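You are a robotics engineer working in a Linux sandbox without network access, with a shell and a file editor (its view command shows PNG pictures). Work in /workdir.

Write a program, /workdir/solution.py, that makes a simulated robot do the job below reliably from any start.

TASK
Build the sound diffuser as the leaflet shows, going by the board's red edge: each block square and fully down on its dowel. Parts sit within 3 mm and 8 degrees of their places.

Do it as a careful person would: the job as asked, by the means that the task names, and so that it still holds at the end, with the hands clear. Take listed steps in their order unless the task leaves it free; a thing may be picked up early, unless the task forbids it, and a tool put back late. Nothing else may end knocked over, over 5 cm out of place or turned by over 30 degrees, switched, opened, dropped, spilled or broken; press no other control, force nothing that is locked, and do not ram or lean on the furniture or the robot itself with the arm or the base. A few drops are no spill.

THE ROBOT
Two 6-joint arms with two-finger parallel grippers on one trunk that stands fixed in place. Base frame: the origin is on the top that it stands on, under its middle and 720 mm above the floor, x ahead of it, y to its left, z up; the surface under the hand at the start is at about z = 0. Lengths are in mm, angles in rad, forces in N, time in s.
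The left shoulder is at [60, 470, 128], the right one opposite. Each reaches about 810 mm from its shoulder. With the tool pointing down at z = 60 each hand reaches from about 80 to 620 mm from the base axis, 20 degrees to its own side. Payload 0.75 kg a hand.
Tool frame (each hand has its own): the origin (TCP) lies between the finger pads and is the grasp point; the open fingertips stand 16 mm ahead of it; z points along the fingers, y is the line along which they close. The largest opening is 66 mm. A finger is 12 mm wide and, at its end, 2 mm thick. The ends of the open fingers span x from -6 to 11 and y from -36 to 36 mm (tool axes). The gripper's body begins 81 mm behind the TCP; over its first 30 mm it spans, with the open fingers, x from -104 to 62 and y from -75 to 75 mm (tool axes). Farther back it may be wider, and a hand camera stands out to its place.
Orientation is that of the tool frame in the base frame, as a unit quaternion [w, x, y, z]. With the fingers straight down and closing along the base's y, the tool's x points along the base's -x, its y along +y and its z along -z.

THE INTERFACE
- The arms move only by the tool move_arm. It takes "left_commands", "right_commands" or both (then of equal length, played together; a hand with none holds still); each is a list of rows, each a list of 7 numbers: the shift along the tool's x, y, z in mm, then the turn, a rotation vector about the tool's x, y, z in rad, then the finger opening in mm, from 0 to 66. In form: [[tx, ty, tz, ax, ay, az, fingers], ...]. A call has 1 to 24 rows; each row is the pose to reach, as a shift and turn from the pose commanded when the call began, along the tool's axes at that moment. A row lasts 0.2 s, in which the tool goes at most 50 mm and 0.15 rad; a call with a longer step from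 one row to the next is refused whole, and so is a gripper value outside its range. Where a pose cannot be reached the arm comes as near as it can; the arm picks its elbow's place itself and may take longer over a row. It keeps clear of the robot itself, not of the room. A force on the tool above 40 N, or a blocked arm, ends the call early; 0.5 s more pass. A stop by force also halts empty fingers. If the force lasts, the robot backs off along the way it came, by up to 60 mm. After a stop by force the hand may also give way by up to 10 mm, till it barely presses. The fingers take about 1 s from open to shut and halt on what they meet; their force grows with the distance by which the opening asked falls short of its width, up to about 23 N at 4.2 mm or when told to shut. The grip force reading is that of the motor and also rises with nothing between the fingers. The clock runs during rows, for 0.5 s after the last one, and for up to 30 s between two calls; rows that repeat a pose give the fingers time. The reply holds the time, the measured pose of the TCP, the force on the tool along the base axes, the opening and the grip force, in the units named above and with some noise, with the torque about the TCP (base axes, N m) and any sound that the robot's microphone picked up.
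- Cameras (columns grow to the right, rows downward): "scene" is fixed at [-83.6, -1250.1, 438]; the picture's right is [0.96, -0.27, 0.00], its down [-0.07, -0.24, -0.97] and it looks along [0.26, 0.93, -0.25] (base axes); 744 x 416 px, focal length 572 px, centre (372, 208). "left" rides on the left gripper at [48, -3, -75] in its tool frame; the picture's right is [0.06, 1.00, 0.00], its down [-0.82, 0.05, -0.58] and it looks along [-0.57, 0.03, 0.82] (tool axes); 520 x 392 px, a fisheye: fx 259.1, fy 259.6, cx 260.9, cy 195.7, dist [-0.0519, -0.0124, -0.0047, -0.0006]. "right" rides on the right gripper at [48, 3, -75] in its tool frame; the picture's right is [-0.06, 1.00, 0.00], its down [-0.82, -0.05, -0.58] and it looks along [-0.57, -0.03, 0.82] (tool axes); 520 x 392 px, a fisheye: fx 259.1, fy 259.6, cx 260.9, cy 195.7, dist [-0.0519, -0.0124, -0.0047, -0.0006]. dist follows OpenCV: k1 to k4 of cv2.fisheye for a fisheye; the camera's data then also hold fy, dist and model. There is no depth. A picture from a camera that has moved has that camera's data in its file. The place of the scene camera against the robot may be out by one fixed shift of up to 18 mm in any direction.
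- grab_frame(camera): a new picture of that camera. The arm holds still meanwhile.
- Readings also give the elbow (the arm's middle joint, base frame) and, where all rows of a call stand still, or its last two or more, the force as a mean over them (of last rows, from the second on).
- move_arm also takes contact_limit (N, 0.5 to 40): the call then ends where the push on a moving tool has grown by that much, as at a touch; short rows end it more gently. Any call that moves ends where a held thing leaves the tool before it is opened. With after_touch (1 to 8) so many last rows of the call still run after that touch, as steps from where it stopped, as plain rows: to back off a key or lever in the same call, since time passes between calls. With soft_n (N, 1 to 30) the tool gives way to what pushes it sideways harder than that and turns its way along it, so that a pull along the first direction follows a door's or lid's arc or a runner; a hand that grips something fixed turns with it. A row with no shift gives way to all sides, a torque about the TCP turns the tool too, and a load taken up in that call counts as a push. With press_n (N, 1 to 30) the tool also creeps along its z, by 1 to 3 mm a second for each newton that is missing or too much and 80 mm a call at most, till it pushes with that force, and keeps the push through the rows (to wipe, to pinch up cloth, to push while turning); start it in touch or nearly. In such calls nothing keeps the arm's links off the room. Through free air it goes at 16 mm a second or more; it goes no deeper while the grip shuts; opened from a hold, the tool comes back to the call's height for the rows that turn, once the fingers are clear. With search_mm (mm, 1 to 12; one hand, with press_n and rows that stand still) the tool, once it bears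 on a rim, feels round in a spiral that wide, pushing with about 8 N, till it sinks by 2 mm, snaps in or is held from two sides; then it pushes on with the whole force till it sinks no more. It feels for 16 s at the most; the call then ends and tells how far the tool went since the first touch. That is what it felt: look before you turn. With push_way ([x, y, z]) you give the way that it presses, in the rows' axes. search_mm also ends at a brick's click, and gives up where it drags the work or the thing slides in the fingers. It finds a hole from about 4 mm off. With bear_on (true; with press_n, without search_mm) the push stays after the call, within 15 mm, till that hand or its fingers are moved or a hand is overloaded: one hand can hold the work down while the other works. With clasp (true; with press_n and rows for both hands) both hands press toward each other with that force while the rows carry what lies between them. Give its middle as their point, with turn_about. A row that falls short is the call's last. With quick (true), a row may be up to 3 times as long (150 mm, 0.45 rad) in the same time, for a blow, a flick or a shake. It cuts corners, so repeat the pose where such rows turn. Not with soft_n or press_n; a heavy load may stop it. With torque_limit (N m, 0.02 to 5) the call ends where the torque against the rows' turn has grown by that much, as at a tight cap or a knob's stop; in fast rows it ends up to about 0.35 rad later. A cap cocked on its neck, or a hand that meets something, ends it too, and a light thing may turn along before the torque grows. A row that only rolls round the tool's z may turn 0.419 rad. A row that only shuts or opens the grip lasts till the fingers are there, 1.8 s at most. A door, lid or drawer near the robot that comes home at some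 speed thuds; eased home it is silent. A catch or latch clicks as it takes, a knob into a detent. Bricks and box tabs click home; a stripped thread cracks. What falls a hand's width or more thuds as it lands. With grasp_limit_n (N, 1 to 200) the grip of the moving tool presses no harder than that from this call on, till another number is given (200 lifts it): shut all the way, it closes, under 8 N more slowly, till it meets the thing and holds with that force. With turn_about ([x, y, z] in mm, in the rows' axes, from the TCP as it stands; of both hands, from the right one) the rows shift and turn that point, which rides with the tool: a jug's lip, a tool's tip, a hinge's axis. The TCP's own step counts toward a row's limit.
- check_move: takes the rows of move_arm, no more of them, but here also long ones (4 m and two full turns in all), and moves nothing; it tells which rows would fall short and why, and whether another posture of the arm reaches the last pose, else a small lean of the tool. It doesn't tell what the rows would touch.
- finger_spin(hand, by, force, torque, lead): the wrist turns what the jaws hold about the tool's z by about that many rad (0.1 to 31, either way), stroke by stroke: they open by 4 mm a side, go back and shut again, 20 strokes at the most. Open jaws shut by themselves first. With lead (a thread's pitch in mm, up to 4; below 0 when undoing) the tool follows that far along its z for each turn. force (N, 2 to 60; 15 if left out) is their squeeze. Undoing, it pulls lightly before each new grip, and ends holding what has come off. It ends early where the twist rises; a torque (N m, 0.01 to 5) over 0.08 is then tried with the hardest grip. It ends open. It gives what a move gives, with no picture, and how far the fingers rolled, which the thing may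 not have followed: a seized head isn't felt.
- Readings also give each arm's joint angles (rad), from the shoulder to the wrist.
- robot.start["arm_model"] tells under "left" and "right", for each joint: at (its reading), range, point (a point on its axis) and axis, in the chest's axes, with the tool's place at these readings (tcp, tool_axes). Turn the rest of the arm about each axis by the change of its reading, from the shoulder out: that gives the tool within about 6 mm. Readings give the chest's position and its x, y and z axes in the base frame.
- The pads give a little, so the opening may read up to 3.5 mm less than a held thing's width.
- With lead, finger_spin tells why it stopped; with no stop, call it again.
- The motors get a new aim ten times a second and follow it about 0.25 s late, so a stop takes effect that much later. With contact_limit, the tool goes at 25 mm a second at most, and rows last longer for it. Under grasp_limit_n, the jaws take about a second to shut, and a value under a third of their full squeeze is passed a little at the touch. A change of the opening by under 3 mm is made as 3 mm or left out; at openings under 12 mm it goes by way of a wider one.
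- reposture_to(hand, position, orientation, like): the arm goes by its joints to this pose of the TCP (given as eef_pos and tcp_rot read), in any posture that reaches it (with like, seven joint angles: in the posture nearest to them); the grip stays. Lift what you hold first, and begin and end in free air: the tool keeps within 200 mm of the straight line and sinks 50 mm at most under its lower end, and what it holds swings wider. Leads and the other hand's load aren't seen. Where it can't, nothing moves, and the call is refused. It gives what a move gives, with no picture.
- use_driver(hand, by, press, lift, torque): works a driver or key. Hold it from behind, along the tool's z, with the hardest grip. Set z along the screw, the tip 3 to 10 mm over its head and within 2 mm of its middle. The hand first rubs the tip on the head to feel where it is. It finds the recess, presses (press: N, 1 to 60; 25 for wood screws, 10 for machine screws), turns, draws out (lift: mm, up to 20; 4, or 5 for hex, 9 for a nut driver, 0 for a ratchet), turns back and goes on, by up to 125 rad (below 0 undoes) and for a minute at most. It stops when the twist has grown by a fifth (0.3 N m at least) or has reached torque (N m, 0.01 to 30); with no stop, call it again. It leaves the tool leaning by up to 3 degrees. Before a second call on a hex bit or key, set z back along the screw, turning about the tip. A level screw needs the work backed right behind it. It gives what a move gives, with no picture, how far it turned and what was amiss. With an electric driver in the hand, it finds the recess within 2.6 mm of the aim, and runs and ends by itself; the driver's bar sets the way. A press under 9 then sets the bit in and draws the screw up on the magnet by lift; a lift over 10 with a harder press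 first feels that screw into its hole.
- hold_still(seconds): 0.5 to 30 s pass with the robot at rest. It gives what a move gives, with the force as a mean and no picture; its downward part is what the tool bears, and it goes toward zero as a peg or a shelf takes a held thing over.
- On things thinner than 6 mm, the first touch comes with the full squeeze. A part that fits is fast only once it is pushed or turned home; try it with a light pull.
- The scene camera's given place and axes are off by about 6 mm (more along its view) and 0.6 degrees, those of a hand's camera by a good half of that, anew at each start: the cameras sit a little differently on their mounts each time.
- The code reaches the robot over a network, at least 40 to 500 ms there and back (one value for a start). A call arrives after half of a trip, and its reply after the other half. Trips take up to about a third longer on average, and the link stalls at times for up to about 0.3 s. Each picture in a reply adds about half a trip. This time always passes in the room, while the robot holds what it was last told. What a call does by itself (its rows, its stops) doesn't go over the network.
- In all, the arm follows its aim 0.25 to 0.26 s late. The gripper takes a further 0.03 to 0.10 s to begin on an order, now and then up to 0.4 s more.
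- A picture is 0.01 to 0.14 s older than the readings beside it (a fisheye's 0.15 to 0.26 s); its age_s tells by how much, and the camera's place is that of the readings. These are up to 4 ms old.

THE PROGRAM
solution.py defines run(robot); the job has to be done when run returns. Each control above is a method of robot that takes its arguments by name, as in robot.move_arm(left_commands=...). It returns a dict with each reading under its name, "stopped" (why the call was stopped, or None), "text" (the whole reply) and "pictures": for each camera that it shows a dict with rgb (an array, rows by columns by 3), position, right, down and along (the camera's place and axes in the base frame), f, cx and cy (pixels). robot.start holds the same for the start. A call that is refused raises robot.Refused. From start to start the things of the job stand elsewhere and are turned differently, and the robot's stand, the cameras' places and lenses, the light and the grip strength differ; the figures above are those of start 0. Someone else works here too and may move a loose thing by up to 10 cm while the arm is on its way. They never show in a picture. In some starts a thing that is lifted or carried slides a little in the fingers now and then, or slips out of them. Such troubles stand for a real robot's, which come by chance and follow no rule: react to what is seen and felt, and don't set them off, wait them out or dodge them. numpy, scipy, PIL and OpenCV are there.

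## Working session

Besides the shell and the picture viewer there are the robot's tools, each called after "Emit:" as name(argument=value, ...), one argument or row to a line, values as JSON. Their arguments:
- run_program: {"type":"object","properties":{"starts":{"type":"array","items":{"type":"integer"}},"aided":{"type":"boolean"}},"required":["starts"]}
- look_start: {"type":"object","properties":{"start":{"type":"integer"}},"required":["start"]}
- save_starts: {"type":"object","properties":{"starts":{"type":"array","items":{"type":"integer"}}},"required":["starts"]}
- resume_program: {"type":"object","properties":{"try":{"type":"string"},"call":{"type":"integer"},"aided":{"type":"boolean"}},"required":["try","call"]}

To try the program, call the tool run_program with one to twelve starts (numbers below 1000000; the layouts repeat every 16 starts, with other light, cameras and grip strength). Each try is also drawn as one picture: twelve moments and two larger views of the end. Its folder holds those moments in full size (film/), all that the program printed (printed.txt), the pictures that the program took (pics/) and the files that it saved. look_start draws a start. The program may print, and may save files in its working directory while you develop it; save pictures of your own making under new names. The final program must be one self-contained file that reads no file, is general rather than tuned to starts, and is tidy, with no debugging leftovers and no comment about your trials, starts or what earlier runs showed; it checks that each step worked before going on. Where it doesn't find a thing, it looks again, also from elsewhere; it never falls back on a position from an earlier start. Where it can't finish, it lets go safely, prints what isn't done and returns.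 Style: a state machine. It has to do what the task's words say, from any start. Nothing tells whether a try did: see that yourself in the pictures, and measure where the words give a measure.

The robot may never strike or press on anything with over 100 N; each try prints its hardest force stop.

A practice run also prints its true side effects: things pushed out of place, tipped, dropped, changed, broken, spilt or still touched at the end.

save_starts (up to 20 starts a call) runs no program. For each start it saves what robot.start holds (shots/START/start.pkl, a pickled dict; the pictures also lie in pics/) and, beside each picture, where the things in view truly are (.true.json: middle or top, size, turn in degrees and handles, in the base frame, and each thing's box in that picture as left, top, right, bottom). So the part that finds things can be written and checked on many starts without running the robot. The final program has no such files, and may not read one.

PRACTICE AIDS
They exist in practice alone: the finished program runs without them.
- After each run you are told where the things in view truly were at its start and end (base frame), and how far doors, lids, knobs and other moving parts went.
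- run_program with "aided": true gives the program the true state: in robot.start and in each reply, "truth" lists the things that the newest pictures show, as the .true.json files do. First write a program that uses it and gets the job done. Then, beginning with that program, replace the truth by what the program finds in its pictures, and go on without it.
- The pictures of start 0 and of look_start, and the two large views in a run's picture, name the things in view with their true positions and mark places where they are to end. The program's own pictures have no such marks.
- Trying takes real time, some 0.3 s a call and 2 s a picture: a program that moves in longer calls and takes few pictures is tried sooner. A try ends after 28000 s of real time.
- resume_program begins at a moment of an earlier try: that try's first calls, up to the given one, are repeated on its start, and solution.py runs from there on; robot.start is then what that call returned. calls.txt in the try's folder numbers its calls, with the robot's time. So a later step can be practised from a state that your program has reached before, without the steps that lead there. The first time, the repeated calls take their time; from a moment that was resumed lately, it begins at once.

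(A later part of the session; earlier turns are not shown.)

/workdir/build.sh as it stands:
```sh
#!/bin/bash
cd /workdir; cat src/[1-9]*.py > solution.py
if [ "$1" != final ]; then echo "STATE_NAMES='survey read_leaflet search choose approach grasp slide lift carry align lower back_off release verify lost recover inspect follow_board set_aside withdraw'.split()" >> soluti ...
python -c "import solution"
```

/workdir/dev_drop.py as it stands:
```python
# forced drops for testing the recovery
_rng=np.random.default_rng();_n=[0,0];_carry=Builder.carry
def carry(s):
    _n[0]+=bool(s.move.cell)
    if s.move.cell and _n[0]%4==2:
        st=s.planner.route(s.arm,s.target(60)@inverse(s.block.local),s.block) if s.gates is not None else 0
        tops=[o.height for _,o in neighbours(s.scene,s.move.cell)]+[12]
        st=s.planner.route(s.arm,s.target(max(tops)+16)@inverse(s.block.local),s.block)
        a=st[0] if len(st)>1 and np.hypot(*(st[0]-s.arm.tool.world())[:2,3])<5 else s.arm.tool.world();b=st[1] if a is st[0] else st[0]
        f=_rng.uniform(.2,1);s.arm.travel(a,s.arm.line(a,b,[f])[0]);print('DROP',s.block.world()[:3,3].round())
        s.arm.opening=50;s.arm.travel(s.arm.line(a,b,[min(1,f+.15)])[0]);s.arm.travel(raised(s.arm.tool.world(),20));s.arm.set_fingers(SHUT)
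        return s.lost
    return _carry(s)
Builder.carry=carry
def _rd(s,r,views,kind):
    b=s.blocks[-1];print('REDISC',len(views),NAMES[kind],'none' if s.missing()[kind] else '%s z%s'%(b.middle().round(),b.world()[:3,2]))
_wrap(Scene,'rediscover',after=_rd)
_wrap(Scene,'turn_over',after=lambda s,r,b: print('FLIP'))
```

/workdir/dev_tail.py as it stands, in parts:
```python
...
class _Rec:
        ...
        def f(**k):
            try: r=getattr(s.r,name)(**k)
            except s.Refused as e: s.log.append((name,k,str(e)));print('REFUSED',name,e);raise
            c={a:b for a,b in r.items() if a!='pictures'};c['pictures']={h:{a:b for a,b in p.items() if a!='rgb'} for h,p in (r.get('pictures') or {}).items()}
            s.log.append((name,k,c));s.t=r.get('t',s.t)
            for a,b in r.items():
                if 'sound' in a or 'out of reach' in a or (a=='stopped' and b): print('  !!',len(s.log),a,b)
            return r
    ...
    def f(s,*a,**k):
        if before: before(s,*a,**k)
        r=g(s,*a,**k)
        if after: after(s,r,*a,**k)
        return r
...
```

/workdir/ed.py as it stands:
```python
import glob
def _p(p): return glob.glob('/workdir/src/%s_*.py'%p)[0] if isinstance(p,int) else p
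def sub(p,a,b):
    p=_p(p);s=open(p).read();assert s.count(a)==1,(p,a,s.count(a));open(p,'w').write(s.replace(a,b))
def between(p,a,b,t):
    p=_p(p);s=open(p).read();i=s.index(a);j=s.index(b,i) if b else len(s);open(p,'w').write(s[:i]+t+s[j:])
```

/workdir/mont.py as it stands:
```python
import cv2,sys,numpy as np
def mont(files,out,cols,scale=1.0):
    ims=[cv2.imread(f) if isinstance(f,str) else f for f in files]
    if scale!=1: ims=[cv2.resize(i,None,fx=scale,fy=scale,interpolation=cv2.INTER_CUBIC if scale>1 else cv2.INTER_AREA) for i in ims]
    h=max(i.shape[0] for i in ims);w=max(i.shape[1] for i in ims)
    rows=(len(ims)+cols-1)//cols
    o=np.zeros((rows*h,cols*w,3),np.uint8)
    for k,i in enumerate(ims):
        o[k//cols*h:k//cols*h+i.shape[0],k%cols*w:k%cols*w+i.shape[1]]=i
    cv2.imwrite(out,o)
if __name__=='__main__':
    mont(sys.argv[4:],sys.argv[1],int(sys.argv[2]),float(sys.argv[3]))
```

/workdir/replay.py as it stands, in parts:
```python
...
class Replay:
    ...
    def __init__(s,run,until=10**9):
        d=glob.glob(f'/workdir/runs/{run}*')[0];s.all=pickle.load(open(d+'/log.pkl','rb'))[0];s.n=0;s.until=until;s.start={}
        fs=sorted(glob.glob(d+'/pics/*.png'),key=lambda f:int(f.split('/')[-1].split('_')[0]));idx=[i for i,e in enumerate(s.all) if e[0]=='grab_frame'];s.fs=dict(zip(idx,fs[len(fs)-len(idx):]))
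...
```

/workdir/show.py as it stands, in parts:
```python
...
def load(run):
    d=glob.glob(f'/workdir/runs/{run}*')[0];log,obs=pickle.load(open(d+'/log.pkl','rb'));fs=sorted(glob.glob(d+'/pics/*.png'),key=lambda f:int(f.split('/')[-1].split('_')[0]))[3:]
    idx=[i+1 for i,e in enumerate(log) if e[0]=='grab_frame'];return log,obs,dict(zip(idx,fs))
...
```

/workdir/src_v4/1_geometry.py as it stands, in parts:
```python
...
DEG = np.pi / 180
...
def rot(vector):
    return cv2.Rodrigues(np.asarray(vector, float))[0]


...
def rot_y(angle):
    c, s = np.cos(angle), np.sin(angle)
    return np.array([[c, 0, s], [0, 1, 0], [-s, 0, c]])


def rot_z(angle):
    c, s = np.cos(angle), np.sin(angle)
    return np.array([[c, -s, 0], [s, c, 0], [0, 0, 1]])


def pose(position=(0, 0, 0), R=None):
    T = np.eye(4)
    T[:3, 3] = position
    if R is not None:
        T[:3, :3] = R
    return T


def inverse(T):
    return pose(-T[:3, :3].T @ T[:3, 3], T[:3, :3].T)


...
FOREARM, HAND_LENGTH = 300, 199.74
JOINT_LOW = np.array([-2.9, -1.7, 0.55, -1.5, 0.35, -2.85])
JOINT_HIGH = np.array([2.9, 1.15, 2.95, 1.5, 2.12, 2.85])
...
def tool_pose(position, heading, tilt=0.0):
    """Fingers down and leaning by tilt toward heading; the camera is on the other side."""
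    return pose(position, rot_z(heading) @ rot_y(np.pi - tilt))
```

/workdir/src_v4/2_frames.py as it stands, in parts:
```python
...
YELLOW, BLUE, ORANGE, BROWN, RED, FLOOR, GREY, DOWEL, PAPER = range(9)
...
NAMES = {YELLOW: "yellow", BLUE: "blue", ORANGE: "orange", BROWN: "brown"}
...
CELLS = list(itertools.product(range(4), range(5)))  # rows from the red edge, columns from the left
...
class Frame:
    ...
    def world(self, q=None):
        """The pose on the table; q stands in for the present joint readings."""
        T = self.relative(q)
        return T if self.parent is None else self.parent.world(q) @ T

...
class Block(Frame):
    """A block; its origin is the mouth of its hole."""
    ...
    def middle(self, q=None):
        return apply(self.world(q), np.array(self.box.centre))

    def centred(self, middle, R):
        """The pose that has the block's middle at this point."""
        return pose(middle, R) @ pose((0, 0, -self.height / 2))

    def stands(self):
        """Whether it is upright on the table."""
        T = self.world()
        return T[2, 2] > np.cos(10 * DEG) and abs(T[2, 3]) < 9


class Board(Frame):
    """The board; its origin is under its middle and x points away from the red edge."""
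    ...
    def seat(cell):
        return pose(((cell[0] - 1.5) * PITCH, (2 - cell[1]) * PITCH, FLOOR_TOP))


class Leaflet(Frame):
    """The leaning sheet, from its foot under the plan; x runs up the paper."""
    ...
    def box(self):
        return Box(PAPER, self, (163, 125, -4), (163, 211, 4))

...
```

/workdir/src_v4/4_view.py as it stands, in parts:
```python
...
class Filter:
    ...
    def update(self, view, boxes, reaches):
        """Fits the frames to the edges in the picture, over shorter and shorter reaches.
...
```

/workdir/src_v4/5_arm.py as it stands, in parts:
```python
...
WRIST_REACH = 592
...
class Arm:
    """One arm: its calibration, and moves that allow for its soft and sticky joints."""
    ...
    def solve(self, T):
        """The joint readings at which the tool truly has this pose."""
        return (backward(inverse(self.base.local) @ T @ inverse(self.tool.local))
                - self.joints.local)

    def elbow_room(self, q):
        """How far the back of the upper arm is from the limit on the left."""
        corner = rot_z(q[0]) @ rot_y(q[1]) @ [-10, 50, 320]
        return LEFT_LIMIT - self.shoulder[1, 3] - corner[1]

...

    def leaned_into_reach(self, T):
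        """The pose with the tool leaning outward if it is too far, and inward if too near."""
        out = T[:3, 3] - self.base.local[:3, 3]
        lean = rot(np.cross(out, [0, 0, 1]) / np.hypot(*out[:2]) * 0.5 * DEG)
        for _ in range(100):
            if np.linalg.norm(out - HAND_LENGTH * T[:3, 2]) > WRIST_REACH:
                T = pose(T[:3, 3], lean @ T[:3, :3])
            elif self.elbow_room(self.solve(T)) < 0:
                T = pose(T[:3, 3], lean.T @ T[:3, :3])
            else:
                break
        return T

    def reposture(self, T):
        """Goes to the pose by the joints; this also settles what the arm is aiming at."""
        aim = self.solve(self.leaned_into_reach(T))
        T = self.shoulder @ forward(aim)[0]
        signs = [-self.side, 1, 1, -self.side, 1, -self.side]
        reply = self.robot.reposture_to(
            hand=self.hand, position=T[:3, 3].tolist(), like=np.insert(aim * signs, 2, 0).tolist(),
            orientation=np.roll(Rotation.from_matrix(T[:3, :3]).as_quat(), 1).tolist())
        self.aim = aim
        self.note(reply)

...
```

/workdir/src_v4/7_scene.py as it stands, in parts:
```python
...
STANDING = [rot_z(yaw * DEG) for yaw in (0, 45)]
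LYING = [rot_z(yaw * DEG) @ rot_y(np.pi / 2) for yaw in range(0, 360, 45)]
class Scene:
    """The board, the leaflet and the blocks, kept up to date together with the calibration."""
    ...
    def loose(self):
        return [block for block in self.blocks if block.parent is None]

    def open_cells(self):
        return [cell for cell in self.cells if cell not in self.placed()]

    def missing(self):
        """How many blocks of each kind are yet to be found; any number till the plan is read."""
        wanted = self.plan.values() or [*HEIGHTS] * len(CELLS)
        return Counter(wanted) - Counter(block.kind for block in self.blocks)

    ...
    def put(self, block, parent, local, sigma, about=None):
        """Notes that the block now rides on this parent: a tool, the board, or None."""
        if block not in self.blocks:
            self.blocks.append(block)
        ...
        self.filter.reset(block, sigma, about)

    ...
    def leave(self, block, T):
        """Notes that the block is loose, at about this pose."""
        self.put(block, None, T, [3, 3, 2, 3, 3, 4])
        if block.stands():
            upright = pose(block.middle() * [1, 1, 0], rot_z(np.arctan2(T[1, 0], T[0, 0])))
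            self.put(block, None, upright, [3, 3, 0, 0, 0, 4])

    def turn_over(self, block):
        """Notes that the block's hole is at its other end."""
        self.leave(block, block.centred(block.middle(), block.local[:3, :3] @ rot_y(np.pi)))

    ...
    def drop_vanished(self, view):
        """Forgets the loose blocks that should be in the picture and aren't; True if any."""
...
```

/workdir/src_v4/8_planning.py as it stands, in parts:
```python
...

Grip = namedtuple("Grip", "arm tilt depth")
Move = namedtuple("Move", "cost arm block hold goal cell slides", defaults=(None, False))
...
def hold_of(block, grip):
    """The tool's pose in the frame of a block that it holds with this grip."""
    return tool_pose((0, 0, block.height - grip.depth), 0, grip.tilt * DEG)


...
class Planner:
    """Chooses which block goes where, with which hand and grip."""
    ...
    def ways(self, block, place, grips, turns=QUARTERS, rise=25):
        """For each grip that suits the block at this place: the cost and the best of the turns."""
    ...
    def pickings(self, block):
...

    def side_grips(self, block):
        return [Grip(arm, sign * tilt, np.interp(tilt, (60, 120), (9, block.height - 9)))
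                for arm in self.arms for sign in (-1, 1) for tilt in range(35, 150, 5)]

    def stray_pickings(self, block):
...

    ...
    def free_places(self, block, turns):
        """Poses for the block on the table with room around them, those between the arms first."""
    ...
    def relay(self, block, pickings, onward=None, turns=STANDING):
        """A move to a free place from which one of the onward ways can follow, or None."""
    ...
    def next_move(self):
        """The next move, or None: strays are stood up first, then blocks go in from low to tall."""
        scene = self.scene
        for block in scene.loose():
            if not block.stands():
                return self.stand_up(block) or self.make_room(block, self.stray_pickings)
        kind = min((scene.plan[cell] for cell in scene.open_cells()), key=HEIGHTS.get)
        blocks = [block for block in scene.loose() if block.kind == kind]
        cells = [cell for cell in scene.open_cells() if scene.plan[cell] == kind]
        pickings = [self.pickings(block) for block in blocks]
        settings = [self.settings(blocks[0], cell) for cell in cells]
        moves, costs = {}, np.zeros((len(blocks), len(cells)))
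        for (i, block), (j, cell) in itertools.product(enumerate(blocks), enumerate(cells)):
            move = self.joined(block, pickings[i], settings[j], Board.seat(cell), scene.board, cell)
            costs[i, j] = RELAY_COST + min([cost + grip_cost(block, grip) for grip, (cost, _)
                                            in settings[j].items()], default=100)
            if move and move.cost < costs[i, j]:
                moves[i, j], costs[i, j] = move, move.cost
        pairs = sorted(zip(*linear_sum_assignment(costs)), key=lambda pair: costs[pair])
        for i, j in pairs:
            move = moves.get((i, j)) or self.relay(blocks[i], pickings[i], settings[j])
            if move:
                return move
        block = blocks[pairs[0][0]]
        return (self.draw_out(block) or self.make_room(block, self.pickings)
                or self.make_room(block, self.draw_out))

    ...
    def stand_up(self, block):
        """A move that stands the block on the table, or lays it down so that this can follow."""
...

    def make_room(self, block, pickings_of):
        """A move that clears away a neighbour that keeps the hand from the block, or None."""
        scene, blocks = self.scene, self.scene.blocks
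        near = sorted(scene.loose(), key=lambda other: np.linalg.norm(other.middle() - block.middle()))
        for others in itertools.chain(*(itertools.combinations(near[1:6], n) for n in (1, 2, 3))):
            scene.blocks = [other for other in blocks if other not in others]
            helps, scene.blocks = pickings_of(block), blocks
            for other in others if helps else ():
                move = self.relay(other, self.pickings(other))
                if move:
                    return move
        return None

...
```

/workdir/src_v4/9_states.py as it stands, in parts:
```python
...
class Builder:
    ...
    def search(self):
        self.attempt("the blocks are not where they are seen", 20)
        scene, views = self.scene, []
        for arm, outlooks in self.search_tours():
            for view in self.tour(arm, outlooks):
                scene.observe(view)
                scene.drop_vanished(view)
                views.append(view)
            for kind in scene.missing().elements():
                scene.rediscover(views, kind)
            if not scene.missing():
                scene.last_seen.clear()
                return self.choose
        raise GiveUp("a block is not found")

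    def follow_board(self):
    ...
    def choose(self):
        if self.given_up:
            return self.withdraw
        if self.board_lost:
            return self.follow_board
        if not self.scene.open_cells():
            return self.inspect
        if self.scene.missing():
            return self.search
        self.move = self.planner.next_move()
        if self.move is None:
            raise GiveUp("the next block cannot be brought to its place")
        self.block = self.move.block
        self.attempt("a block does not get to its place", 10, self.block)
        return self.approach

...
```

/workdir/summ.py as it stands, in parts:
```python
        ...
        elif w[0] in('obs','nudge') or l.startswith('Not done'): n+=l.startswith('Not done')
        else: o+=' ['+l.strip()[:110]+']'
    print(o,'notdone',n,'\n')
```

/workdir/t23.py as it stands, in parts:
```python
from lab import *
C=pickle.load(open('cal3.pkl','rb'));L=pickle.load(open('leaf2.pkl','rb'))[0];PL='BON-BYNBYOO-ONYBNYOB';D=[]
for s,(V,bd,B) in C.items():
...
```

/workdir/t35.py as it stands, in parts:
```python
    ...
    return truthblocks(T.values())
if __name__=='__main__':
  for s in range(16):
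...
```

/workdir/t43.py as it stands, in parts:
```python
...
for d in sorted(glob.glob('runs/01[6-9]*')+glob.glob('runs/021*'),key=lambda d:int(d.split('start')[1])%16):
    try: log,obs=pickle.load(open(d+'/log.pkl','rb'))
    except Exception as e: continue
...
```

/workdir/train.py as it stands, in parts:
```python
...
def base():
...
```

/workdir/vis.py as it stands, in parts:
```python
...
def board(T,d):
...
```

Emit:
run_program(
  starts=[46,35,37,39],
  aided=true,
)

```text
start 46: the program ran to its end; ended at 948 s after 454 calls; force stops 0; side effects: none; picture: runs/023_start46/film.png
truly, at the start (base frame, mm): diffuser block middle [219.0, 324.0, 15.0], turned 139.0 degrees; diffuser block middle [295.0, -286.0, 15.0], turned -60.0 degrees; diffuser block middle [194.0, -310.0, 15.0], turned 175.0 degrees; diffuser block middle [364.0, 179.0, 15.0], turned -122.0 degrees; diffuser block middle [189.0, -62.0, 28.0], turned -138.0 degrees; diffuser block middle [359.0, 274.0, 28.0], turned 8.0 degrees; diffuser block middle [169.0, 157.0, 28.0], turned -177.0 degrees; diffuser block middle [290.0, -176.0, 28.0], turned 47.0 degrees; diffuser block middle [464.0, -237.0, 28.0], turned 8.0 degrees; diffuser block middle [301.0, 164.0, 40.0], turned -99.0 degrees; diffuser block middle [292.0, 343.0, 40.0], turned 84.0 degrees; diffuser block middle [561.0, 259.0, 40.0], turned -31.0 degrees; diffuser block middle [376.0, -278.0, 40.0], turned -75.0 degrees; diffuser block middle [434.0, 213.0, 40.0], turned -89.0 degrees; diffuser block middle [348.0, -409.0, 53.0], turned -79.0 degrees; diffuser block middle [394.0, -218.0, 53.0], turned 95.0 degrees
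truly, at the end (base frame, mm): diffuser block middle [328.0, 80.0, 33.0], turned -90.0 degrees; diffuser block middle [328.0, -40.0, 33.0], turned 0.0 degrees; diffuser block middle [368.0, -80.0, 33.0], turned -178.0 degrees; diffuser block middle [408.0, 0.0, 33.0], turned 0.0 degrees; diffuser block middle [288.0, -80.0, 46.0], turned 1.0 degrees; diffuser block middle [288.0, 80.0, 46.0], turned 90.0 degrees; diffuser block middle [408.0, 80.0, 46.0], turned -180.0 degrees; diffuser block middle [417.0, -155.0, 19.0], turned 105.0 degrees; diffuser block middle [464.0, -237.0, 28.0], turned 8.0 degrees; diffuser block middle [301.0, 163.0, 40.0], turned -99.0 degrees; diffuser block middle [292.0, 343.0, 40.0], turned 84.0 degrees; diffuser block middle [561.0, 259.0, 40.0], turned -31.0 degrees; diffuser block middle [376.0, -278.0, 40.0], turned -75.0 degrees; diffuser block middle [434.0, 213.0, 40.0], turned -89.0 degrees; diffuser block middle [348.0, -409.0, 53.0], turned -79.0 degrees; diffuser block middle [395.0, -220.0, 53.0], turned 92.0 degrees

start 35: the program ran to its end; ended at 529 s after 273 calls; force stops 0; side effects: none; picture: runs/023_start35/film.png
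truly, at the start (base frame, mm): diffuser block middle [103.0, 185.0, 15.0], turned 120.0 degrees; diffuser block middle [141.0, -238.0, 15.0], turned -135.0 degrees; diffuser block middle [219.0, -308.0, 15.0], turned -79.0 degrees; diffuser block middle [154.0, 255.0, 15.0], turned -39.0 degrees; diffuser block middle [339.0, -173.0, 28.0], turned -104.0 degrees; diffuser block middle [259.0, 180.0, 28.0], turned -177.0 degrees; diffuser block middle [138.0, 112.0, 28.0], turned 63.0 degrees; diffuser block middle [133.0, -77.0, 28.0], turned 136.0 degrees; diffuser block middle [354.0, -390.0, 28.0], turned -146.0 degrees; diffuser block middle [319.0, 168.0, 40.0], turned -167.0 degrees; diffuser block middle [324.0, 301.0, 40.0], turned -67.0 degrees; diffuser block middle [512.0, 339.0, 40.0], turned -113.0 degrees; diffuser block middle [324.0, -264.0, 40.0], turned -108.0 degrees; diffuser block middle [419.0, 194.0, 40.0], turned -112.0 degrees; diffuser block middle [400.0, -306.0, 53.0], turned -126.0 degrees; diffuser block middle [550.0, -214.0, 53.0], turned -58.0 degrees
truly, at the end (base frame, mm): diffuser block middle [408.0, 0.0, 33.0], turned 1.0 degrees; diffuser block middle [328.0, -40.0, 33.0], turned -90.0 degrees; diffuser block middle [368.0, -80.0, 33.0], turned 1.0 degrees; diffuser block middle [328.0, 80.0, 33.0], turned -90.0 degrees; diffuser block middle [339.0, -173.0, 28.0], turned -104.0 degrees; diffuser block middle [259.0, 180.0, 28.0], turned -177.0 degrees; diffuser block middle [138.0, 112.0, 28.0], turned 63.0 degrees; diffuser block middle [111.0, -97.0, 19.0], turned -44.0 degrees; diffuser block middle [354.0, -390.0, 28.0], turned -146.0 degrees; diffuser block middle [319.0, 168.0, 40.0], turned -167.0 degrees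; diffuser block middle [324.0, 301.0, 40.0], turned -67.0 degrees; diffuser block middle [512.0, 339.0, 40.0], turned -113.0 degrees; diffuser block middle [324.0, -264.0, 40.0], turned -108.0 degrees; diffuser block middle [419.0, 194.0, 40.0], turned -112.0 degrees; diffuser block middle [400.0, -306.0, 53.0], turned -126.0 degrees; diffuser block middle [550.0, -214.0, 53.0], turned -58.0 degrees

start 37: the program ran to its end; ended at 470 s after 215 calls; force stops 0; side effects: none; picture: runs/023_start37/film.png
truly, at the start (base frame, mm): diffuser block middle [129.0, 280.0, 15.0], turned 110.0 degrees; diffuser block middle [101.0, -136.0, 15.0], turned -51.0 degrees; diffuser block middle [245.0, -249.0, 15.0], turned 138.0 degrees; diffuser block middle [104.0, 130.0, 15.0], turned 100.0 degrees; diffuser block middle [330.0, -248.0, 28.0], turned -84.0 degrees; diffuser block middle [338.0, 207.0, 28.0], turned -134.0 degrees; diffuser block middle [165.0, -40.0, 28.0], turned 135.0 degrees; diffuser block middle [178.0, -123.0, 28.0], turned 156.0 degrees; diffuser block middle [216.0, -445.0, 28.0], turned -31.0 degrees; diffuser block middle [304.0, 109.0, 40.0], turned -73.0 degrees; diffuser block middle [311.0, 327.0, 40.0], turned -9.0 degrees; diffuser block middle [495.0, 297.0, 40.0], turned -76.0 degrees; diffuser block middle [301.0, -339.0, 40.0], turned -122.0 degrees; diffuser block middle [368.0, 113.0, 40.0], turned -91.0 degrees; diffuser block middle [443.0, -361.0, 53.0], turned 1.0 degrees; diffuser block middle [402.0, -307.0, 53.0], turned -90.0 degrees
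truly, at the end (base frame, mm): diffuser block middle [129.0, 280.0, 15.0], turned 110.0 degrees; diffuser block middle [177.0, -121.0, 70.0], turned -33.0 degrees; diffuser block middle [368.0, -130.0, 33.0], turned -179.0 degrees; diffuser block middle [104.0, 130.0, 15.0], turned 100.0 degrees; diffuser block middle [330.0, -248.0, 28.0], turned -84.0 degrees; diffuser block middle [338.0, 207.0, 28.0], turned -134.0 degrees; diffuser block middle [165.0, -40.0, 28.0], turned 135.0 degrees; diffuser block middle [178.0, -123.0, 28.0], turned 156.0 degrees; diffuser block middle [216.0, -445.0, 28.0], turned -31.0 degrees; diffuser block middle [304.0, 109.0, 40.0], turned -73.0 degrees; diffuser block middle [311.0, 327.0, 40.0], turned -9.0 degrees; diffuser block middle [495.0, 297.0, 40.0], turned -76.0 degrees; diffuser block middle [301.0, -339.0, 40.0], turned -122.0 degrees; diffuser block middle [368.0, 113.0, 40.0], turned -91.0 degrees; diffuser block middle [443.0, -361.0, 53.0], turned 1.0 degrees; diffuser block middle [402.0, -307.0, 53.0], turned -90.0 degrees

start 39: the program ran to its end; ended at 902 s after 391 calls; force stops 0; side effects: none; picture: runs/023_start39/film.png
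truly, at the start (base frame, mm): diffuser block middle [293.0, 342.0, 15.0], turned -174.0 degrees; diffuser block middle [169.0, -176.0, 15.0], turned -72.0 degrees; diffuser block middle [245.0, -226.0, 15.0], turned 66.0 degrees; diffuser block middle [139.0, 281.0, 15.0], turned 149.0 degrees; diffuser block middle [267.0, -102.0, 28.0], turned -1.0 degrees; diffuser block middle [384.0, 331.0, 28.0], turned -80.0 degrees; diffuser block middle [216.0, 180.0, 28.0], turned -84.0 degrees; diffuser block middle [154.0, -36.0, 28.0], turned -36.0 degrees; diffuser block middle [377.0, -352.0, 28.0], turned -137.0 degrees; diffuser block middle [250.0, 249.0, 40.0], turned -119.0 degrees; diffuser block middle [314.0, 402.0, 40.0], turned 170.0 degrees; diffuser block middle [484.0, 391.0, 40.0], turned 171.0 degrees; diffuser block middle [321.0, -194.0, 40.0], turned 104.0 degrees; diffuser block middle [407.0, 217.0, 40.0], turned 61.0 degrees; diffuser block middle [509.0, -214.0, 53.0], turned -116.0 degrees; diffuser block middle [441.0, -242.0, 53.0], turned 68.0 degrees
truly, at the end (base frame, mm): diffuser block middle [328.0, 130.0, 33.0], turned -180.0 degrees; diffuser block middle [368.0, -30.0, 33.0], turned -90.0 degrees; diffuser block middle [408.0, 50.0, 33.0], turned -89.0 degrees; diffuser block middle [328.0, 10.0, 33.0], turned 90.0 degrees; diffuser block middle [212.0, -143.0, 28.0], turned -134.0 degrees; diffuser block middle [408.0, 130.0, 46.0], turned -90.0 degrees; diffuser block middle [288.0, 130.0, 46.0], turned 1.0 degrees; diffuser block middle [185.0, 16.0, 19.0], turned 131.0 degrees; diffuser block middle [288.0, -30.0, 46.0], turned -89.0 degrees; diffuser block middle [250.0, 249.0, 40.0], turned -119.0 degrees; diffuser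 block middle [314.0, 402.0, 40.0], turned 170.0 degrees; diffuser block middle [484.0, 391.0, 40.0], turned 171.0 degrees; diffuser block middle [153.0, -41.0, 40.0], turned -179.0 degrees; diffuser block middle [407.0, 217.0, 40.0], turned 61.0 degrees; diffuser block middle [509.0, -214.0, 53.0], turned -116.0 degrees; diffuser block middle [441.0, -242.0, 53.0], turned 68.0 degrees
```

```bash
cd /workdir && python summ.py 023
```

```text
023_start35 VF 62:lY10/-12 ar 80:rY13/0  [DROP [ 196. -178.   65.]]LS [REDISC 4 yellow [ 206. -185.   15.] z[0. 0. 1.]] 104:rY13/0 ar 123:rY24/0 aar 147:lY32/-12 S [REDISC 4 yellow [ 50. 133.  15.] z[0. 0. 1.]] 160:lY32/-12 aBar 184:rB04/-12d  [DROP [197. -79.  87.]]LS [REDISC 4 blue [ 203. -163.   18.] z[-0.3  1.  -0. ]] 209:rB*/50 ar 228:rB12/0d  [FLIP] 231:rB*/-130d ar 254:rB*/50  [!! 256 right hand out of reach, approached as far as the arm can row 10 (row 10: joint 5 at its end (1 is at t]X [!! 257 right hand out of reach, approached as far as the arm can row 3 (row 3: joint 5 at its end (1 is at the]X [!! 258 right hand out of reach, approached as far as the arm can row 3 (row 3: joint 5 at its end (1 is at the]X [!! 259 right hand out of reach, approached as far as the arm can row 3 (row 3: joint 5 at its end (1 is at the]X [!! 260 right hand out of reach, approached as far as the arm can row 3 (row 3: joint 5 at its end (1 is at the]X [!! 261 right hand out of reach, approached as far as the arm can row 3 (row 3: joint 5 at its end (1 is at the]X [!! 262 right hand out of reach, approached as far as the arm can row 3 (row 3: joint 5 at its end (1 is at the]X [!! 263 right hand out of reach, approached as far as the arm can row 3 (row 3: joint 5 at its end (1 is at the]X [!! 264 right hand out of reach, approached as far as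 the arm can row 3 (row 3: joint 5 at its end (1 is at the]X [!! 265 right hand out of reach, approached as far as the arm can row 3 (row 3: joint 5 at its end (1 is at the]X [!! 266 right hand out of reach, approached as far as the arm can row 3 (row 3: joint 5 at its end (1 is at the]X [!! 267 right hand out of reach, approached as far as the arm can row 3 (row 3: joint 5 at its end (1 is at the]X [!! 268 right hand out of reach, approached as far as the arm can row 3 (row 3: joint 5 at its end (1 is at the]X [!! 269 right hand out of reach, approached as far as the arm can row 3 (row 3: joint 5 at its end (1 is at the]X [!! 270 right hand out of reach, approached as far as the arm can row 3 (row 3: joint 5 at its end (1 is at the]X [!! 271 right hand out of reach, approached as far as the arm can row 3 (row 3: joint 5 at its end (1 is at the]X [Giving up: the arm keeps being stopped.]W [END t 528.7 calls 273 placed 4 cpu 56] [SEAT [0.3 0.1 0.1 1.4]] notdone 14 

023_start37 VF 62:rY24/-12 ar 79:rY13/0  [DROP [ 181. -116.   85.]]LS [REDISC 4 blue none] [REDISC 4 yellow [ 180. -116.   71.] z[-0.  0.  1.]] [REDISC 10 blue none] [REDISC 17 blue none] [REDISC 23 blue none] [REDISC 30 blue none] [REDISC 36 blue none] [REDISC 43 blue none] [REDISC 49 blue none] [REDISC 56 blue none] [Giving up: a block is not found.]W [END t 469.5 calls 215 placed 1 cpu 72] [SEAT [0.5 0.  0.1 0.8]] notdone 17 

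023_start39 VF 62:lY10/-12 ar 81:rY24/0  [DROP [333. -80. 108.]]LS [FLIP] [REDISC 4 yellow [ 330. -151.   15.] z[ 0.  0. -1.]] 105:rO*/0d ar 122:rN*/0d ar 138:rY*/-130d ar 156:lY*/55 ar 176:lY32/0 ar 195:lY13/0 ar 215:rY24/10 aar 237:rB04/0d  [DROP [283. -35.  90.]]LS [REDISC 4 blue [285. -45.  57.] z[ 0.  -0.3  1. ]] 261:rB*/-12d ar 278:rB04/-12d aar 299:lB00/-12d aar 322:lB30/0d aBar 349:lB12/0d  [DROP [245.  13. 110.]]LS [REDISC 4 blue [184.  18.  18.] z[-0.8  0.5 -0. ]] 373:lO*/0d ar [Giving up: the next block cannot be brought to its place.]W [END t 902.2 calls 391 placed 7 cpu 76] [SEAT [0.4 0.2 0.2 1.3]] notdone 11 

023_start46 VF 62:rY24/0 ar 83:lY10/0  [DROP [277. 203. 105.]]LS [REDISC 4 yellow [222. 271.  21.] z[0.8 0.6 0. ]] 107:lY*/-90d ar 124:lY*/50 ar 144:lY10/0  [FLIP] 147:rY*/-130d  [!! 153 right hand out of reach, approached as far as the arm can row 4 (row 4: the arm would meet the robot's ]X 155:rB*/0d ar 171:rB*/0d ar 189:lB*/0d ar 211:lY*/-130d ar 231:lY*/55 ar 250:lY10/0 ar 271:rY13/10 aar 296:lY32/-12 ar 317:rB04/0d  [DROP [227. -87.  91.]]LS [REDISC 4 blue [225. -86.  31.] z[0.8 0.  0.5]] 343:rB*/-12 ar 362:rB04/0d aar 384:lB30/0d ar 403:lB00/0d aar 427:rB34/10d  [DROP [ 376. -104.   90.]]LS [REDISC 4 blue [ 416. -155.   18.] z[ 0.  1. -0.]] [Giving up: the next block cannot be brought to its place.]W [END t 947.7 calls 454 placed 7 cpu 89] [SEAT [0.6 0.1 0.1 1.3]] notdone 11 
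```

```bash
cd /workdir && cat > t46.py <<'E'
from lab import *
def d(m): return 'None' if m is None else '%s %s cost %.1f tilt %.0f hold %s -> %s z%s'%(NAMES[m.block.kind],m.arm.hand,m.cost,np.arctan2(np.hypot(*m.hold[:2,2])*np.sign(-m.hold[2,0]),-m.hold[2,2])/DEG,m.hold[:3,3].round(),m.goal.world()[:3,3].round(),m.goal.world()[:3,2].round(1))
def rebuild(run,n=None):
    log,obs=pickle.load(open(glob.glob(f'runs/{run}*')[0]+'/log.pkl','rb'));bx=obs[max(k for k in obs if n is None or k<=n)][4]
    arms=[Arm(None,h) for h in('left','right')];S=Scene(arms)
    S.plan={c:'YBON'.index(k) for c,k in zip(CELLS,'BON-BYNBYOO-ONYBNYOB') if k!='-'};S.cells=list(S.plan)
    for k,W,c,h in bx:
        if k==FLOOR: S.board.local=W
        if k==PAPER: S.leaflet=Leaflet(W)
        if k<4:
            b=Block(k,W);S.blocks.append(b);L=inverse(S.board.local)@W
            for cell in CELLS:
                if np.linalg.norm((L-Board.seat(cell))[:3,3])<3: b.parent,b.local,b.cell=S.board,L,cell
    return S,Planner(S,arms)
def g(w): return ' '.join(x.arm.hand[0]+str(x.tilt) for x in w)
if __name__=='__main__':
  for run in ('023_start39','023_start46'):
    S,P=rebuild(run);b=[b for b in S.loose() if not b.stands()][0];print(b.middle(),b.local[:3,:3].round(2).tolist())
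    print('pick',g(P.stray_pickings(b)));F=P.free_places(b,STANDING);print(len(F),[tuple(f[:2,3].round()) for f in F[:20:2]])
    R={}
    for place in F[:20]: R.update(P.ways(b,place,P.side_grips(b)))
    print('right',g(R));R={}
    for place in F: R.update(P.ways(b,place,P.side_grips(b)))
    print('right all',g(R));print(len(P.free_places(b,LYING)))
E
python t46.py | sed 's/np.float64//g'
```

```text
[149.91 -40.49  67.58] [[-0.0, -1.0, 0.0], [1.0, -0.0, -0.0], [0.0, 0.0, 1.0]]
pick l0 l0 l10 l10 l20 l20 l28 l28 l-12 l-12 r0 r0 r10 r10 r20 r20 r28 r28 r-12 r-12 l-35 l-40 l-45 l35 l40 l45 l50 l55 r-35 r-40 r-45 r35 r40 r45 r50 r55
120 [((110.0), (100.0)), ((110.0), (80.0)), ((110.0), (60.0)), ((110.0), (120.0)), ((130.0), (120.0)), ((150.0), (120.0)), ((110.0), (40.0)), ((130.0), (100.0)), ((170.0), (120.0)), ((110.0), (140.0))]
right l-35 l-40 l-45 l35 l40 l45 l50 l55 r-35 r-40 r35 r40 l-50 l-55 r-45 r-50 r45 r50 r55 r-55
right all l-35 l-40 l-45 l35 l40 l45 l50 l55 r-35 r-40 r35 r40 l-50 l-55 r-45 r-50 r45 r50 r55 r-55
480Traceback (most recent call last):
  File "/workdir/t46.py", line 18, in <module>
    S,P=rebuild(run);b=[b for b in S.loose() if not b.stands()][0];print(b.middle(),b.local[:3,:3].round(2).tolist())
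                       ~~~~~~~~~~~~~~~~~~~~~~~~~~~~~~~~~~~~~~~~^^^
IndexError: list index out of range
```

```bash
cd /workdir && cat > t47.py <<'E'
from t46 import *
def case(i):
    if i==0:
        S,P=rebuild('023_start39')
        for b in S.loose():
            if b.kind==ORANGE and not b.stands(): b.local=pose((150,-40,0))
    else:
        S,P=rebuild('023_start46');S.blocks=[b for b in S.blocks if b.cell or b.stands()];b=Block(BLUE,pose());b.local=b.centred((416,-155,19),rot_z(105*DEG)@rot_y(np.pi/2));S.blocks.append(b)
    return S,P,[b for b in S.loose() if not b.stands()][0]
if __name__=='__main__':
  for i in (0,1):
    S,P,b=case(i);print(b.middle(),b.local[:3,:3].round(2).tolist())
    print('pick',g(P.stray_pickings(b)));t=time.time();print(d(P.stand_up(b)),time.time()-t);print(d(P.make_room(b,P.stray_pickings)),time.time()-t)
    B=S.blocks;S.blocks=[o for o in B if o.cell or o is b];print('alone',g(P.stray_pickings(b)));S.blocks=B
    for o in sorted(S.loose(),key=lambda o:np.linalg.norm(o.middle()-b.middle()))[1:6]: print('   ',NAMES[o.kind],o.middle().round())
E
python t47.py | sed 's/np.float64//g'
```

```text
[182.94  17.17  18.79] [[-0.03, -0.54, -0.84], [-0.07, -0.84, 0.54], [-1.0, 0.07, -0.01]]
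pick 
None 1.1007311344146729
None 2.976837635040283
alone 
    orange [150. -40.  40.]
    brown [ 110. -102.   52.]
    blue [ 209. -141.   28.]
    orange [251. 251.  40.]
    orange [408. 218.  40.]
[ 416. -155.   19.] [[-0.0, -0.97, -0.26], [0.0, -0.26, 0.97], [-1.0, 0.0, 0.0]]
pick r70 r75
blue right cost 10.9 tilt 70 hold [ 0.  0. 40.] -> [ 91. -19.  19.] z[0.7 0.7 0. ] 1.3479218482971191
brown right cost 1.4 tilt 0 hold [ 0.  0. 90.] -> [150.   0.   0.] z[0. 0. 1.] 2.006223678588867
alone r-90 r-95 r-100 r-105 r-110 r-115 r-120 r-125 r-130 r-135 r70 r75 r80 r85 r90
    brown [ 473. -177.   53.]
    brown [ 392. -220.   53.]
    blue [ 462. -238.   28.]
    orange [ 372. -278.   40.]
    brown [ 344. -409.   53.]
```

```bash
cd /workdir && cat > /tmp/e.py <<'E'
from ed import *
sub(8,'''    return tool_pose((0, 0, block.height - grip.depth), 0, grip.tilt * DEG)
''','''    return tool_pose((0, 0, block.height - grip.depth), 0, grip.tilt * DEG) @ pose((0, 0, -grip.back))
''')
sub(8,'namedtuple("Grip", "arm tilt depth")','namedtuple("Grip", "arm tilt depth back", defaults=[0])')
sub(8,'(9, block.height - 9)))','(12, block.height - 12)), 5)')
between(7,'        if block.stands():\n            upright','    def turn_over','''        up = np.round(T[2, :3])
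        middle = np.array([*block.middle()[:2], np.abs(up) @ block.box.half])
        if np.abs(T[2, :3]).max() > np.cos(10 * DEG) and abs(block.middle() - middle)[2] < 9:
            flat = rot(np.cross(T[:3, :3] @ up, [0, 0, 1])) @ T[:3, :3]
            self.put(block, None, block.centred(middle, flat), [3, 3, 0, 0, 0, 4], about=pose(middle))

''')
sub(7,'''    def open_cells(self):''','''    def strays(self):
        return [block for block in self.loose() if not block.stands()]

    def open_cells(self):''')
sub(8,'''        for block in scene.loose():
            if not block.stands():
                return self.stand_up(block) or self.make_room(block, self.stray_pickings)
''','''        if scene.strays():
            block = max(scene.strays(), key=lambda stray: stray.middle()[2])
            return self.stand_up(block) or self.make_room(block, self.stray_pickings)
''')
sub(8,'''                move = self.relay(other, self.pickings(other))
''','''                move = self.stand_up(other)
''')
between(5,'    def leaned_into_reach','    def reposture','''    def leaned_into_reach(self, T):
        """The pose leaning outward if too far, inward if too near, and less if the wrist can't."""
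        out = T[:3, 3] - self.base.local[:3, 3]
        for _ in range(100):
            q = self.solve(T)
            if np.linalg.norm(out - HAND_LENGTH * T[:3, 2]) > WRIST_REACH:
                axis = np.cross(out, [0, 0, 1])
            elif self.elbow_room(q) < 0:
                axis = np.cross(-out, [0, 0, 1])
            elif abs(q[3]) > JOINT_HIGH[3] or q[4] < JOINT_LOW[4]:
                axis = np.cross(-T[:3, 2], [0, 0, 1])
            else:
                break
            T = pose(T[:3, 3], rot(axis / np.linalg.norm(axis) * 0.5 * DEG) @ T[:3, :3])
        return T

''')
sub(9,'''            if not scene.missing():
                scene.last_seen.clear()
                return self.choose
''','''            if not scene.missing():
                scene.last_seen.clear()
            if not scene.missing() or scene.strays():
                return self.choose
''')
sub(9,'''        if self.scene.missing():
            return self.search''','''        if self.scene.missing() and not self.scene.strays():
            return self.search''')
sub(9,'''            scene.drop_vanished(view)
            if block not in scene.blocks or scene.missing():
''','''            if scene.drop_vanished(view) or block not in scene.blocks:
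''')
E
PYTHONPATH=. python /tmp/e.py; python t47.py | sed 's/np.float64//g'; sed -i 's/^b=min.*sys.exit()$//' t40.py; python t40.py
```

```text
[182.94  17.17  18.79] [[-0.03, -0.54, -0.84], [-0.07, -0.84, 0.54], [-1.0, 0.07, -0.01]]
pick l-70 l45 l50 l55 l60 l65 r-70 r45 r50 r55 r60 r65
blue left cost 4.4 tilt 50 hold [-4.  0. 46.] -> [110. 100.   0.] z[0. 0. 1.] 1.4536004066467285
orange left cost 1.4 tilt 0 hold [ 0.  0. 65.] -> [110. 100.   0.] z[0. 0. 1.] 3.408087968826294
alone l-70 l-75 l-80 l-85 l-90 l-95 l-100 l45 l50 l55 l60 l65 l70 l75 l80 l85 l90 l95 l100 r-70 r-75 r-80 r-85 r-90 r-95 r-100 r45 r50 r55 r60 r65 r70 r75 r80 r85 r90 r95 r100
    orange [150. -40.  40.]
    brown [ 110. -102.   52.]
    blue [ 209. -141.   28.]
    orange [251. 251.  40.]
    orange [408. 218.  40.]
[ 416. -155.   19.] [[-0.0, -0.97, -0.26], [0.0, -0.26, 0.97], [-1.0, 0.0, 0.0]]
pick r-70 r-75 r-80 r65 r70 r75
blue right cost 8.0 tilt 70 hold [-5.  0. 40.] -> [122.   0.  19.] z[1. 0. 0.] 1.307246208190918
brown right cost 1.4 tilt 0 hold [ 0.  0. 90.] -> [150.   0.   0.] z[0. 0. 1.] 3.1193950176239014
alone r-70 r-75 r-80 r-85 r-90 r-95 r-100 r-105 r-110 r-115 r-120 r-125 r-130 r-135 r65 r70 r75 r80 r85 r90 r95 r100 r105 r110 r115 r120 r125 r130 r135 r140 r145
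    brown [ 473. -177.   53.]
    brown [ 392. -220.   53.]
    blue [ 462. -238.   28.]
    orange [ 372. -278.   40.]
    brown [ 344. -409.   53.]
yellow [162. 175.  19.] [ 1.  -0.3  0. ]
    left cost 5.9 tilt -40 skew -0 hold [-3.  0. 22.] -> [130.   0.   0.] z[0. 0. 1.] 1.9s
blue [458. 218.  19.] [0.8 0.6 0. ]
    left cost 7.5 tilt -90 skew -0 hold [-5.  0. 28.] -> [111. -19.  19.] z[0.7 0.7 0. ] 1.4s
    left cost 4.0 tilt 55 skew 0 hold [-4.  0. 46.] -> [170. 100.   0.] z[0. 0. 1.] 1.5s
orange [ 474. -335.   19.] [-0.1  1.   0. ]
    right cost 11.0 tilt -130 skew -0 hold [-4.  0.  9.] -> [102. -68.  19.] z[0.7 0.7 0. ] 1.6s
    left cost 5.3 tilt 55 skew 0 hold [-4.  0. 71.] -> [130.  80.   0.] z[0. 0. 1.] 1.5s
brown [ 223. -311.   19.] [-1.   0.3  0. ]
    right cost 5.4 tilt 50 skew 0 hold [-4.  0. 96.] -> [150.   0.   0.] z[0. 0. 1.] 1.5s
yellow [503.  -0.  19.] [-1.   0.1  0. ]
    left cost 7.7 tilt 60 skew 0 hold [-4.  0. 20.] -> [95.  0. 19.] z[1. 0. 0.] 1.7s
    right cost 5.5 tilt -35 skew -0 hold [-3.  0. 22.] -> [190. -20.   0.] z[0. 0. 1.] 1.6s
blue [379. 376.  19.] [-1.   0.2  0. ]
    left cost 7.3 tilt -95 skew -0 hold [-5.  0. 24.] -> [111. -19.  19.] z[0.7 0.7 0. ] 1.2s
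    left cost 4.0 tilt 55 skew 0 hold [-4.  0. 46.] -> [170. 100.   0.] z[0. 0. 1.] 1.4s
orange [346. 217.  19.] [-0.9 -0.3  0. ]
    left cost 9.1 tilt 85 skew 0 hold [-5.  0. 45.] -> [110.   0.  19.] z[1. 0. 0.] 1.6s
    right cost 4.7 tilt 55 skew 0 hold [-4.  0. 71.] -> [ 110. -100.    0.] z[0. 0. 1.] 1.4s
brown [193. 174.  19.] [1.  0.2 0. ]
    left cost 10.9 tilt 90 skew 0 hold [-5.  0. 52.] -> [78.  0. 19.] z[1. 0. 0.] 1.7s
    right cost 5.9 tilt 55 skew 0 hold [-4.  0. 96.] -> [ 110. -100.    0.] z[0. 0. 1.] 1.4s
yellow [ 508. -369.   19.] [1.  0.2 0. ]
    right cost 6.3 tilt 55 skew 0 hold [-4.  0. 21.] -> [130.   0.   0.] z[0. 0. 1.] 1.4s
blue [ 234. -285.   19.] [ 1.  -0.1  0. ]
    right cost 7.4 tilt 90 skew 0 hold [-5.  0. 28.] -> [111. -19.  19.] z[0.7 0.7 0. ] 1.6s
    left cost 4.0 tilt 55 skew 0 hold [-4.  0. 46.] -> [170. 100.   0.] z[0. 0. 1.] 1.4s
orange [ 487. -347.   19.] [-1.   0.3  0. ]
    right cost 9.3 tilt -90 skew -0 hold [-5.  0. 40.] -> [110.   0.  19.] z[1. 0. 0.] 1.6s
    right cost 4.7 tilt 55 skew 0 hold [-4.  0. 71.] -> [ 110. -100.    0.] z[0. 0. 1.] 1.4s
brown [197. 277.  19.] [0.9 0.3 0. ]
    left cost 10.9 tilt 90 skew 0 hold [-5.  0. 52.] -> [78.  0. 19.] z[1. 0. 0.] 1.7s
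    right cost 5.9 tilt 55 skew 0 hold [-4.  0. 96.] -> [ 110. -100.    0.] z[0. 0. 1.] 1.4s
yellow [511. 210.  15.] [-0. -0. -1.]
    left cost 8.9 tilt -130 skew -0 hold [-4.  0.  9.] -> [159. -11.  19.] z[0.7 0.7 0. ] 1.4s
    left cost 5.3 tilt -40 skew -0 hold [-3.  0. 22.] -> [110.  80.   0.] z[0. 0. 1.] 1.5s
blue [ 267. -241.   19.] [0.8 0.6 0. ]
    right cost 7.3 tilt 90 skew 0 hold [-5.  0. 28.] -> [111. -19.  19.] z[0.7 0.7 0. ] 1.4s
    left cost 4.0 tilt 55 skew 0 hold [-4.  0. 46.] -> [170. 100.   0.] z[0. 0. 1.] 1.4s
orange [493. 189.  40.] [ 0.  0. -1.]
    left cost 10.5 tilt -130 skew 0 hold [0. 4. 9.] -> [102.  68.  19.] z[ 0.7 -0.7  0. ] 1.7s
    right cost 5.3 tilt 55 skew -0 hold [ 0.  4. 71.] -> [130. -80.   0.] z[0. 0. 1.] 1.5s
brown [ 241. -273.   52.] [ 0. -0. -1.]
    right cost 10.7 tilt 125 skew -0 hold [ 4. -0.  9.] -> [187.   3.  19.] z[-0.7  0.7  0. ] 1.8s
    left cost 5.7 tilt 50 skew -0 hold [ 4. -0. 96.] -> [110. -80.   0.] z[0. 0. 1.] 1.5s
```

```bash
cd /workdir && ./build.sh dev_drop.py; sed -i "s/else: o+=' \['+l.strip()\[:110\]+'\]'/else: o+=' ['+re.sub(r'hand out of reach, approached as far as the arm can row .*?: |  +',' ',l.strip())[:90]+']'/" summ.py
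```

```text
(no output)
```

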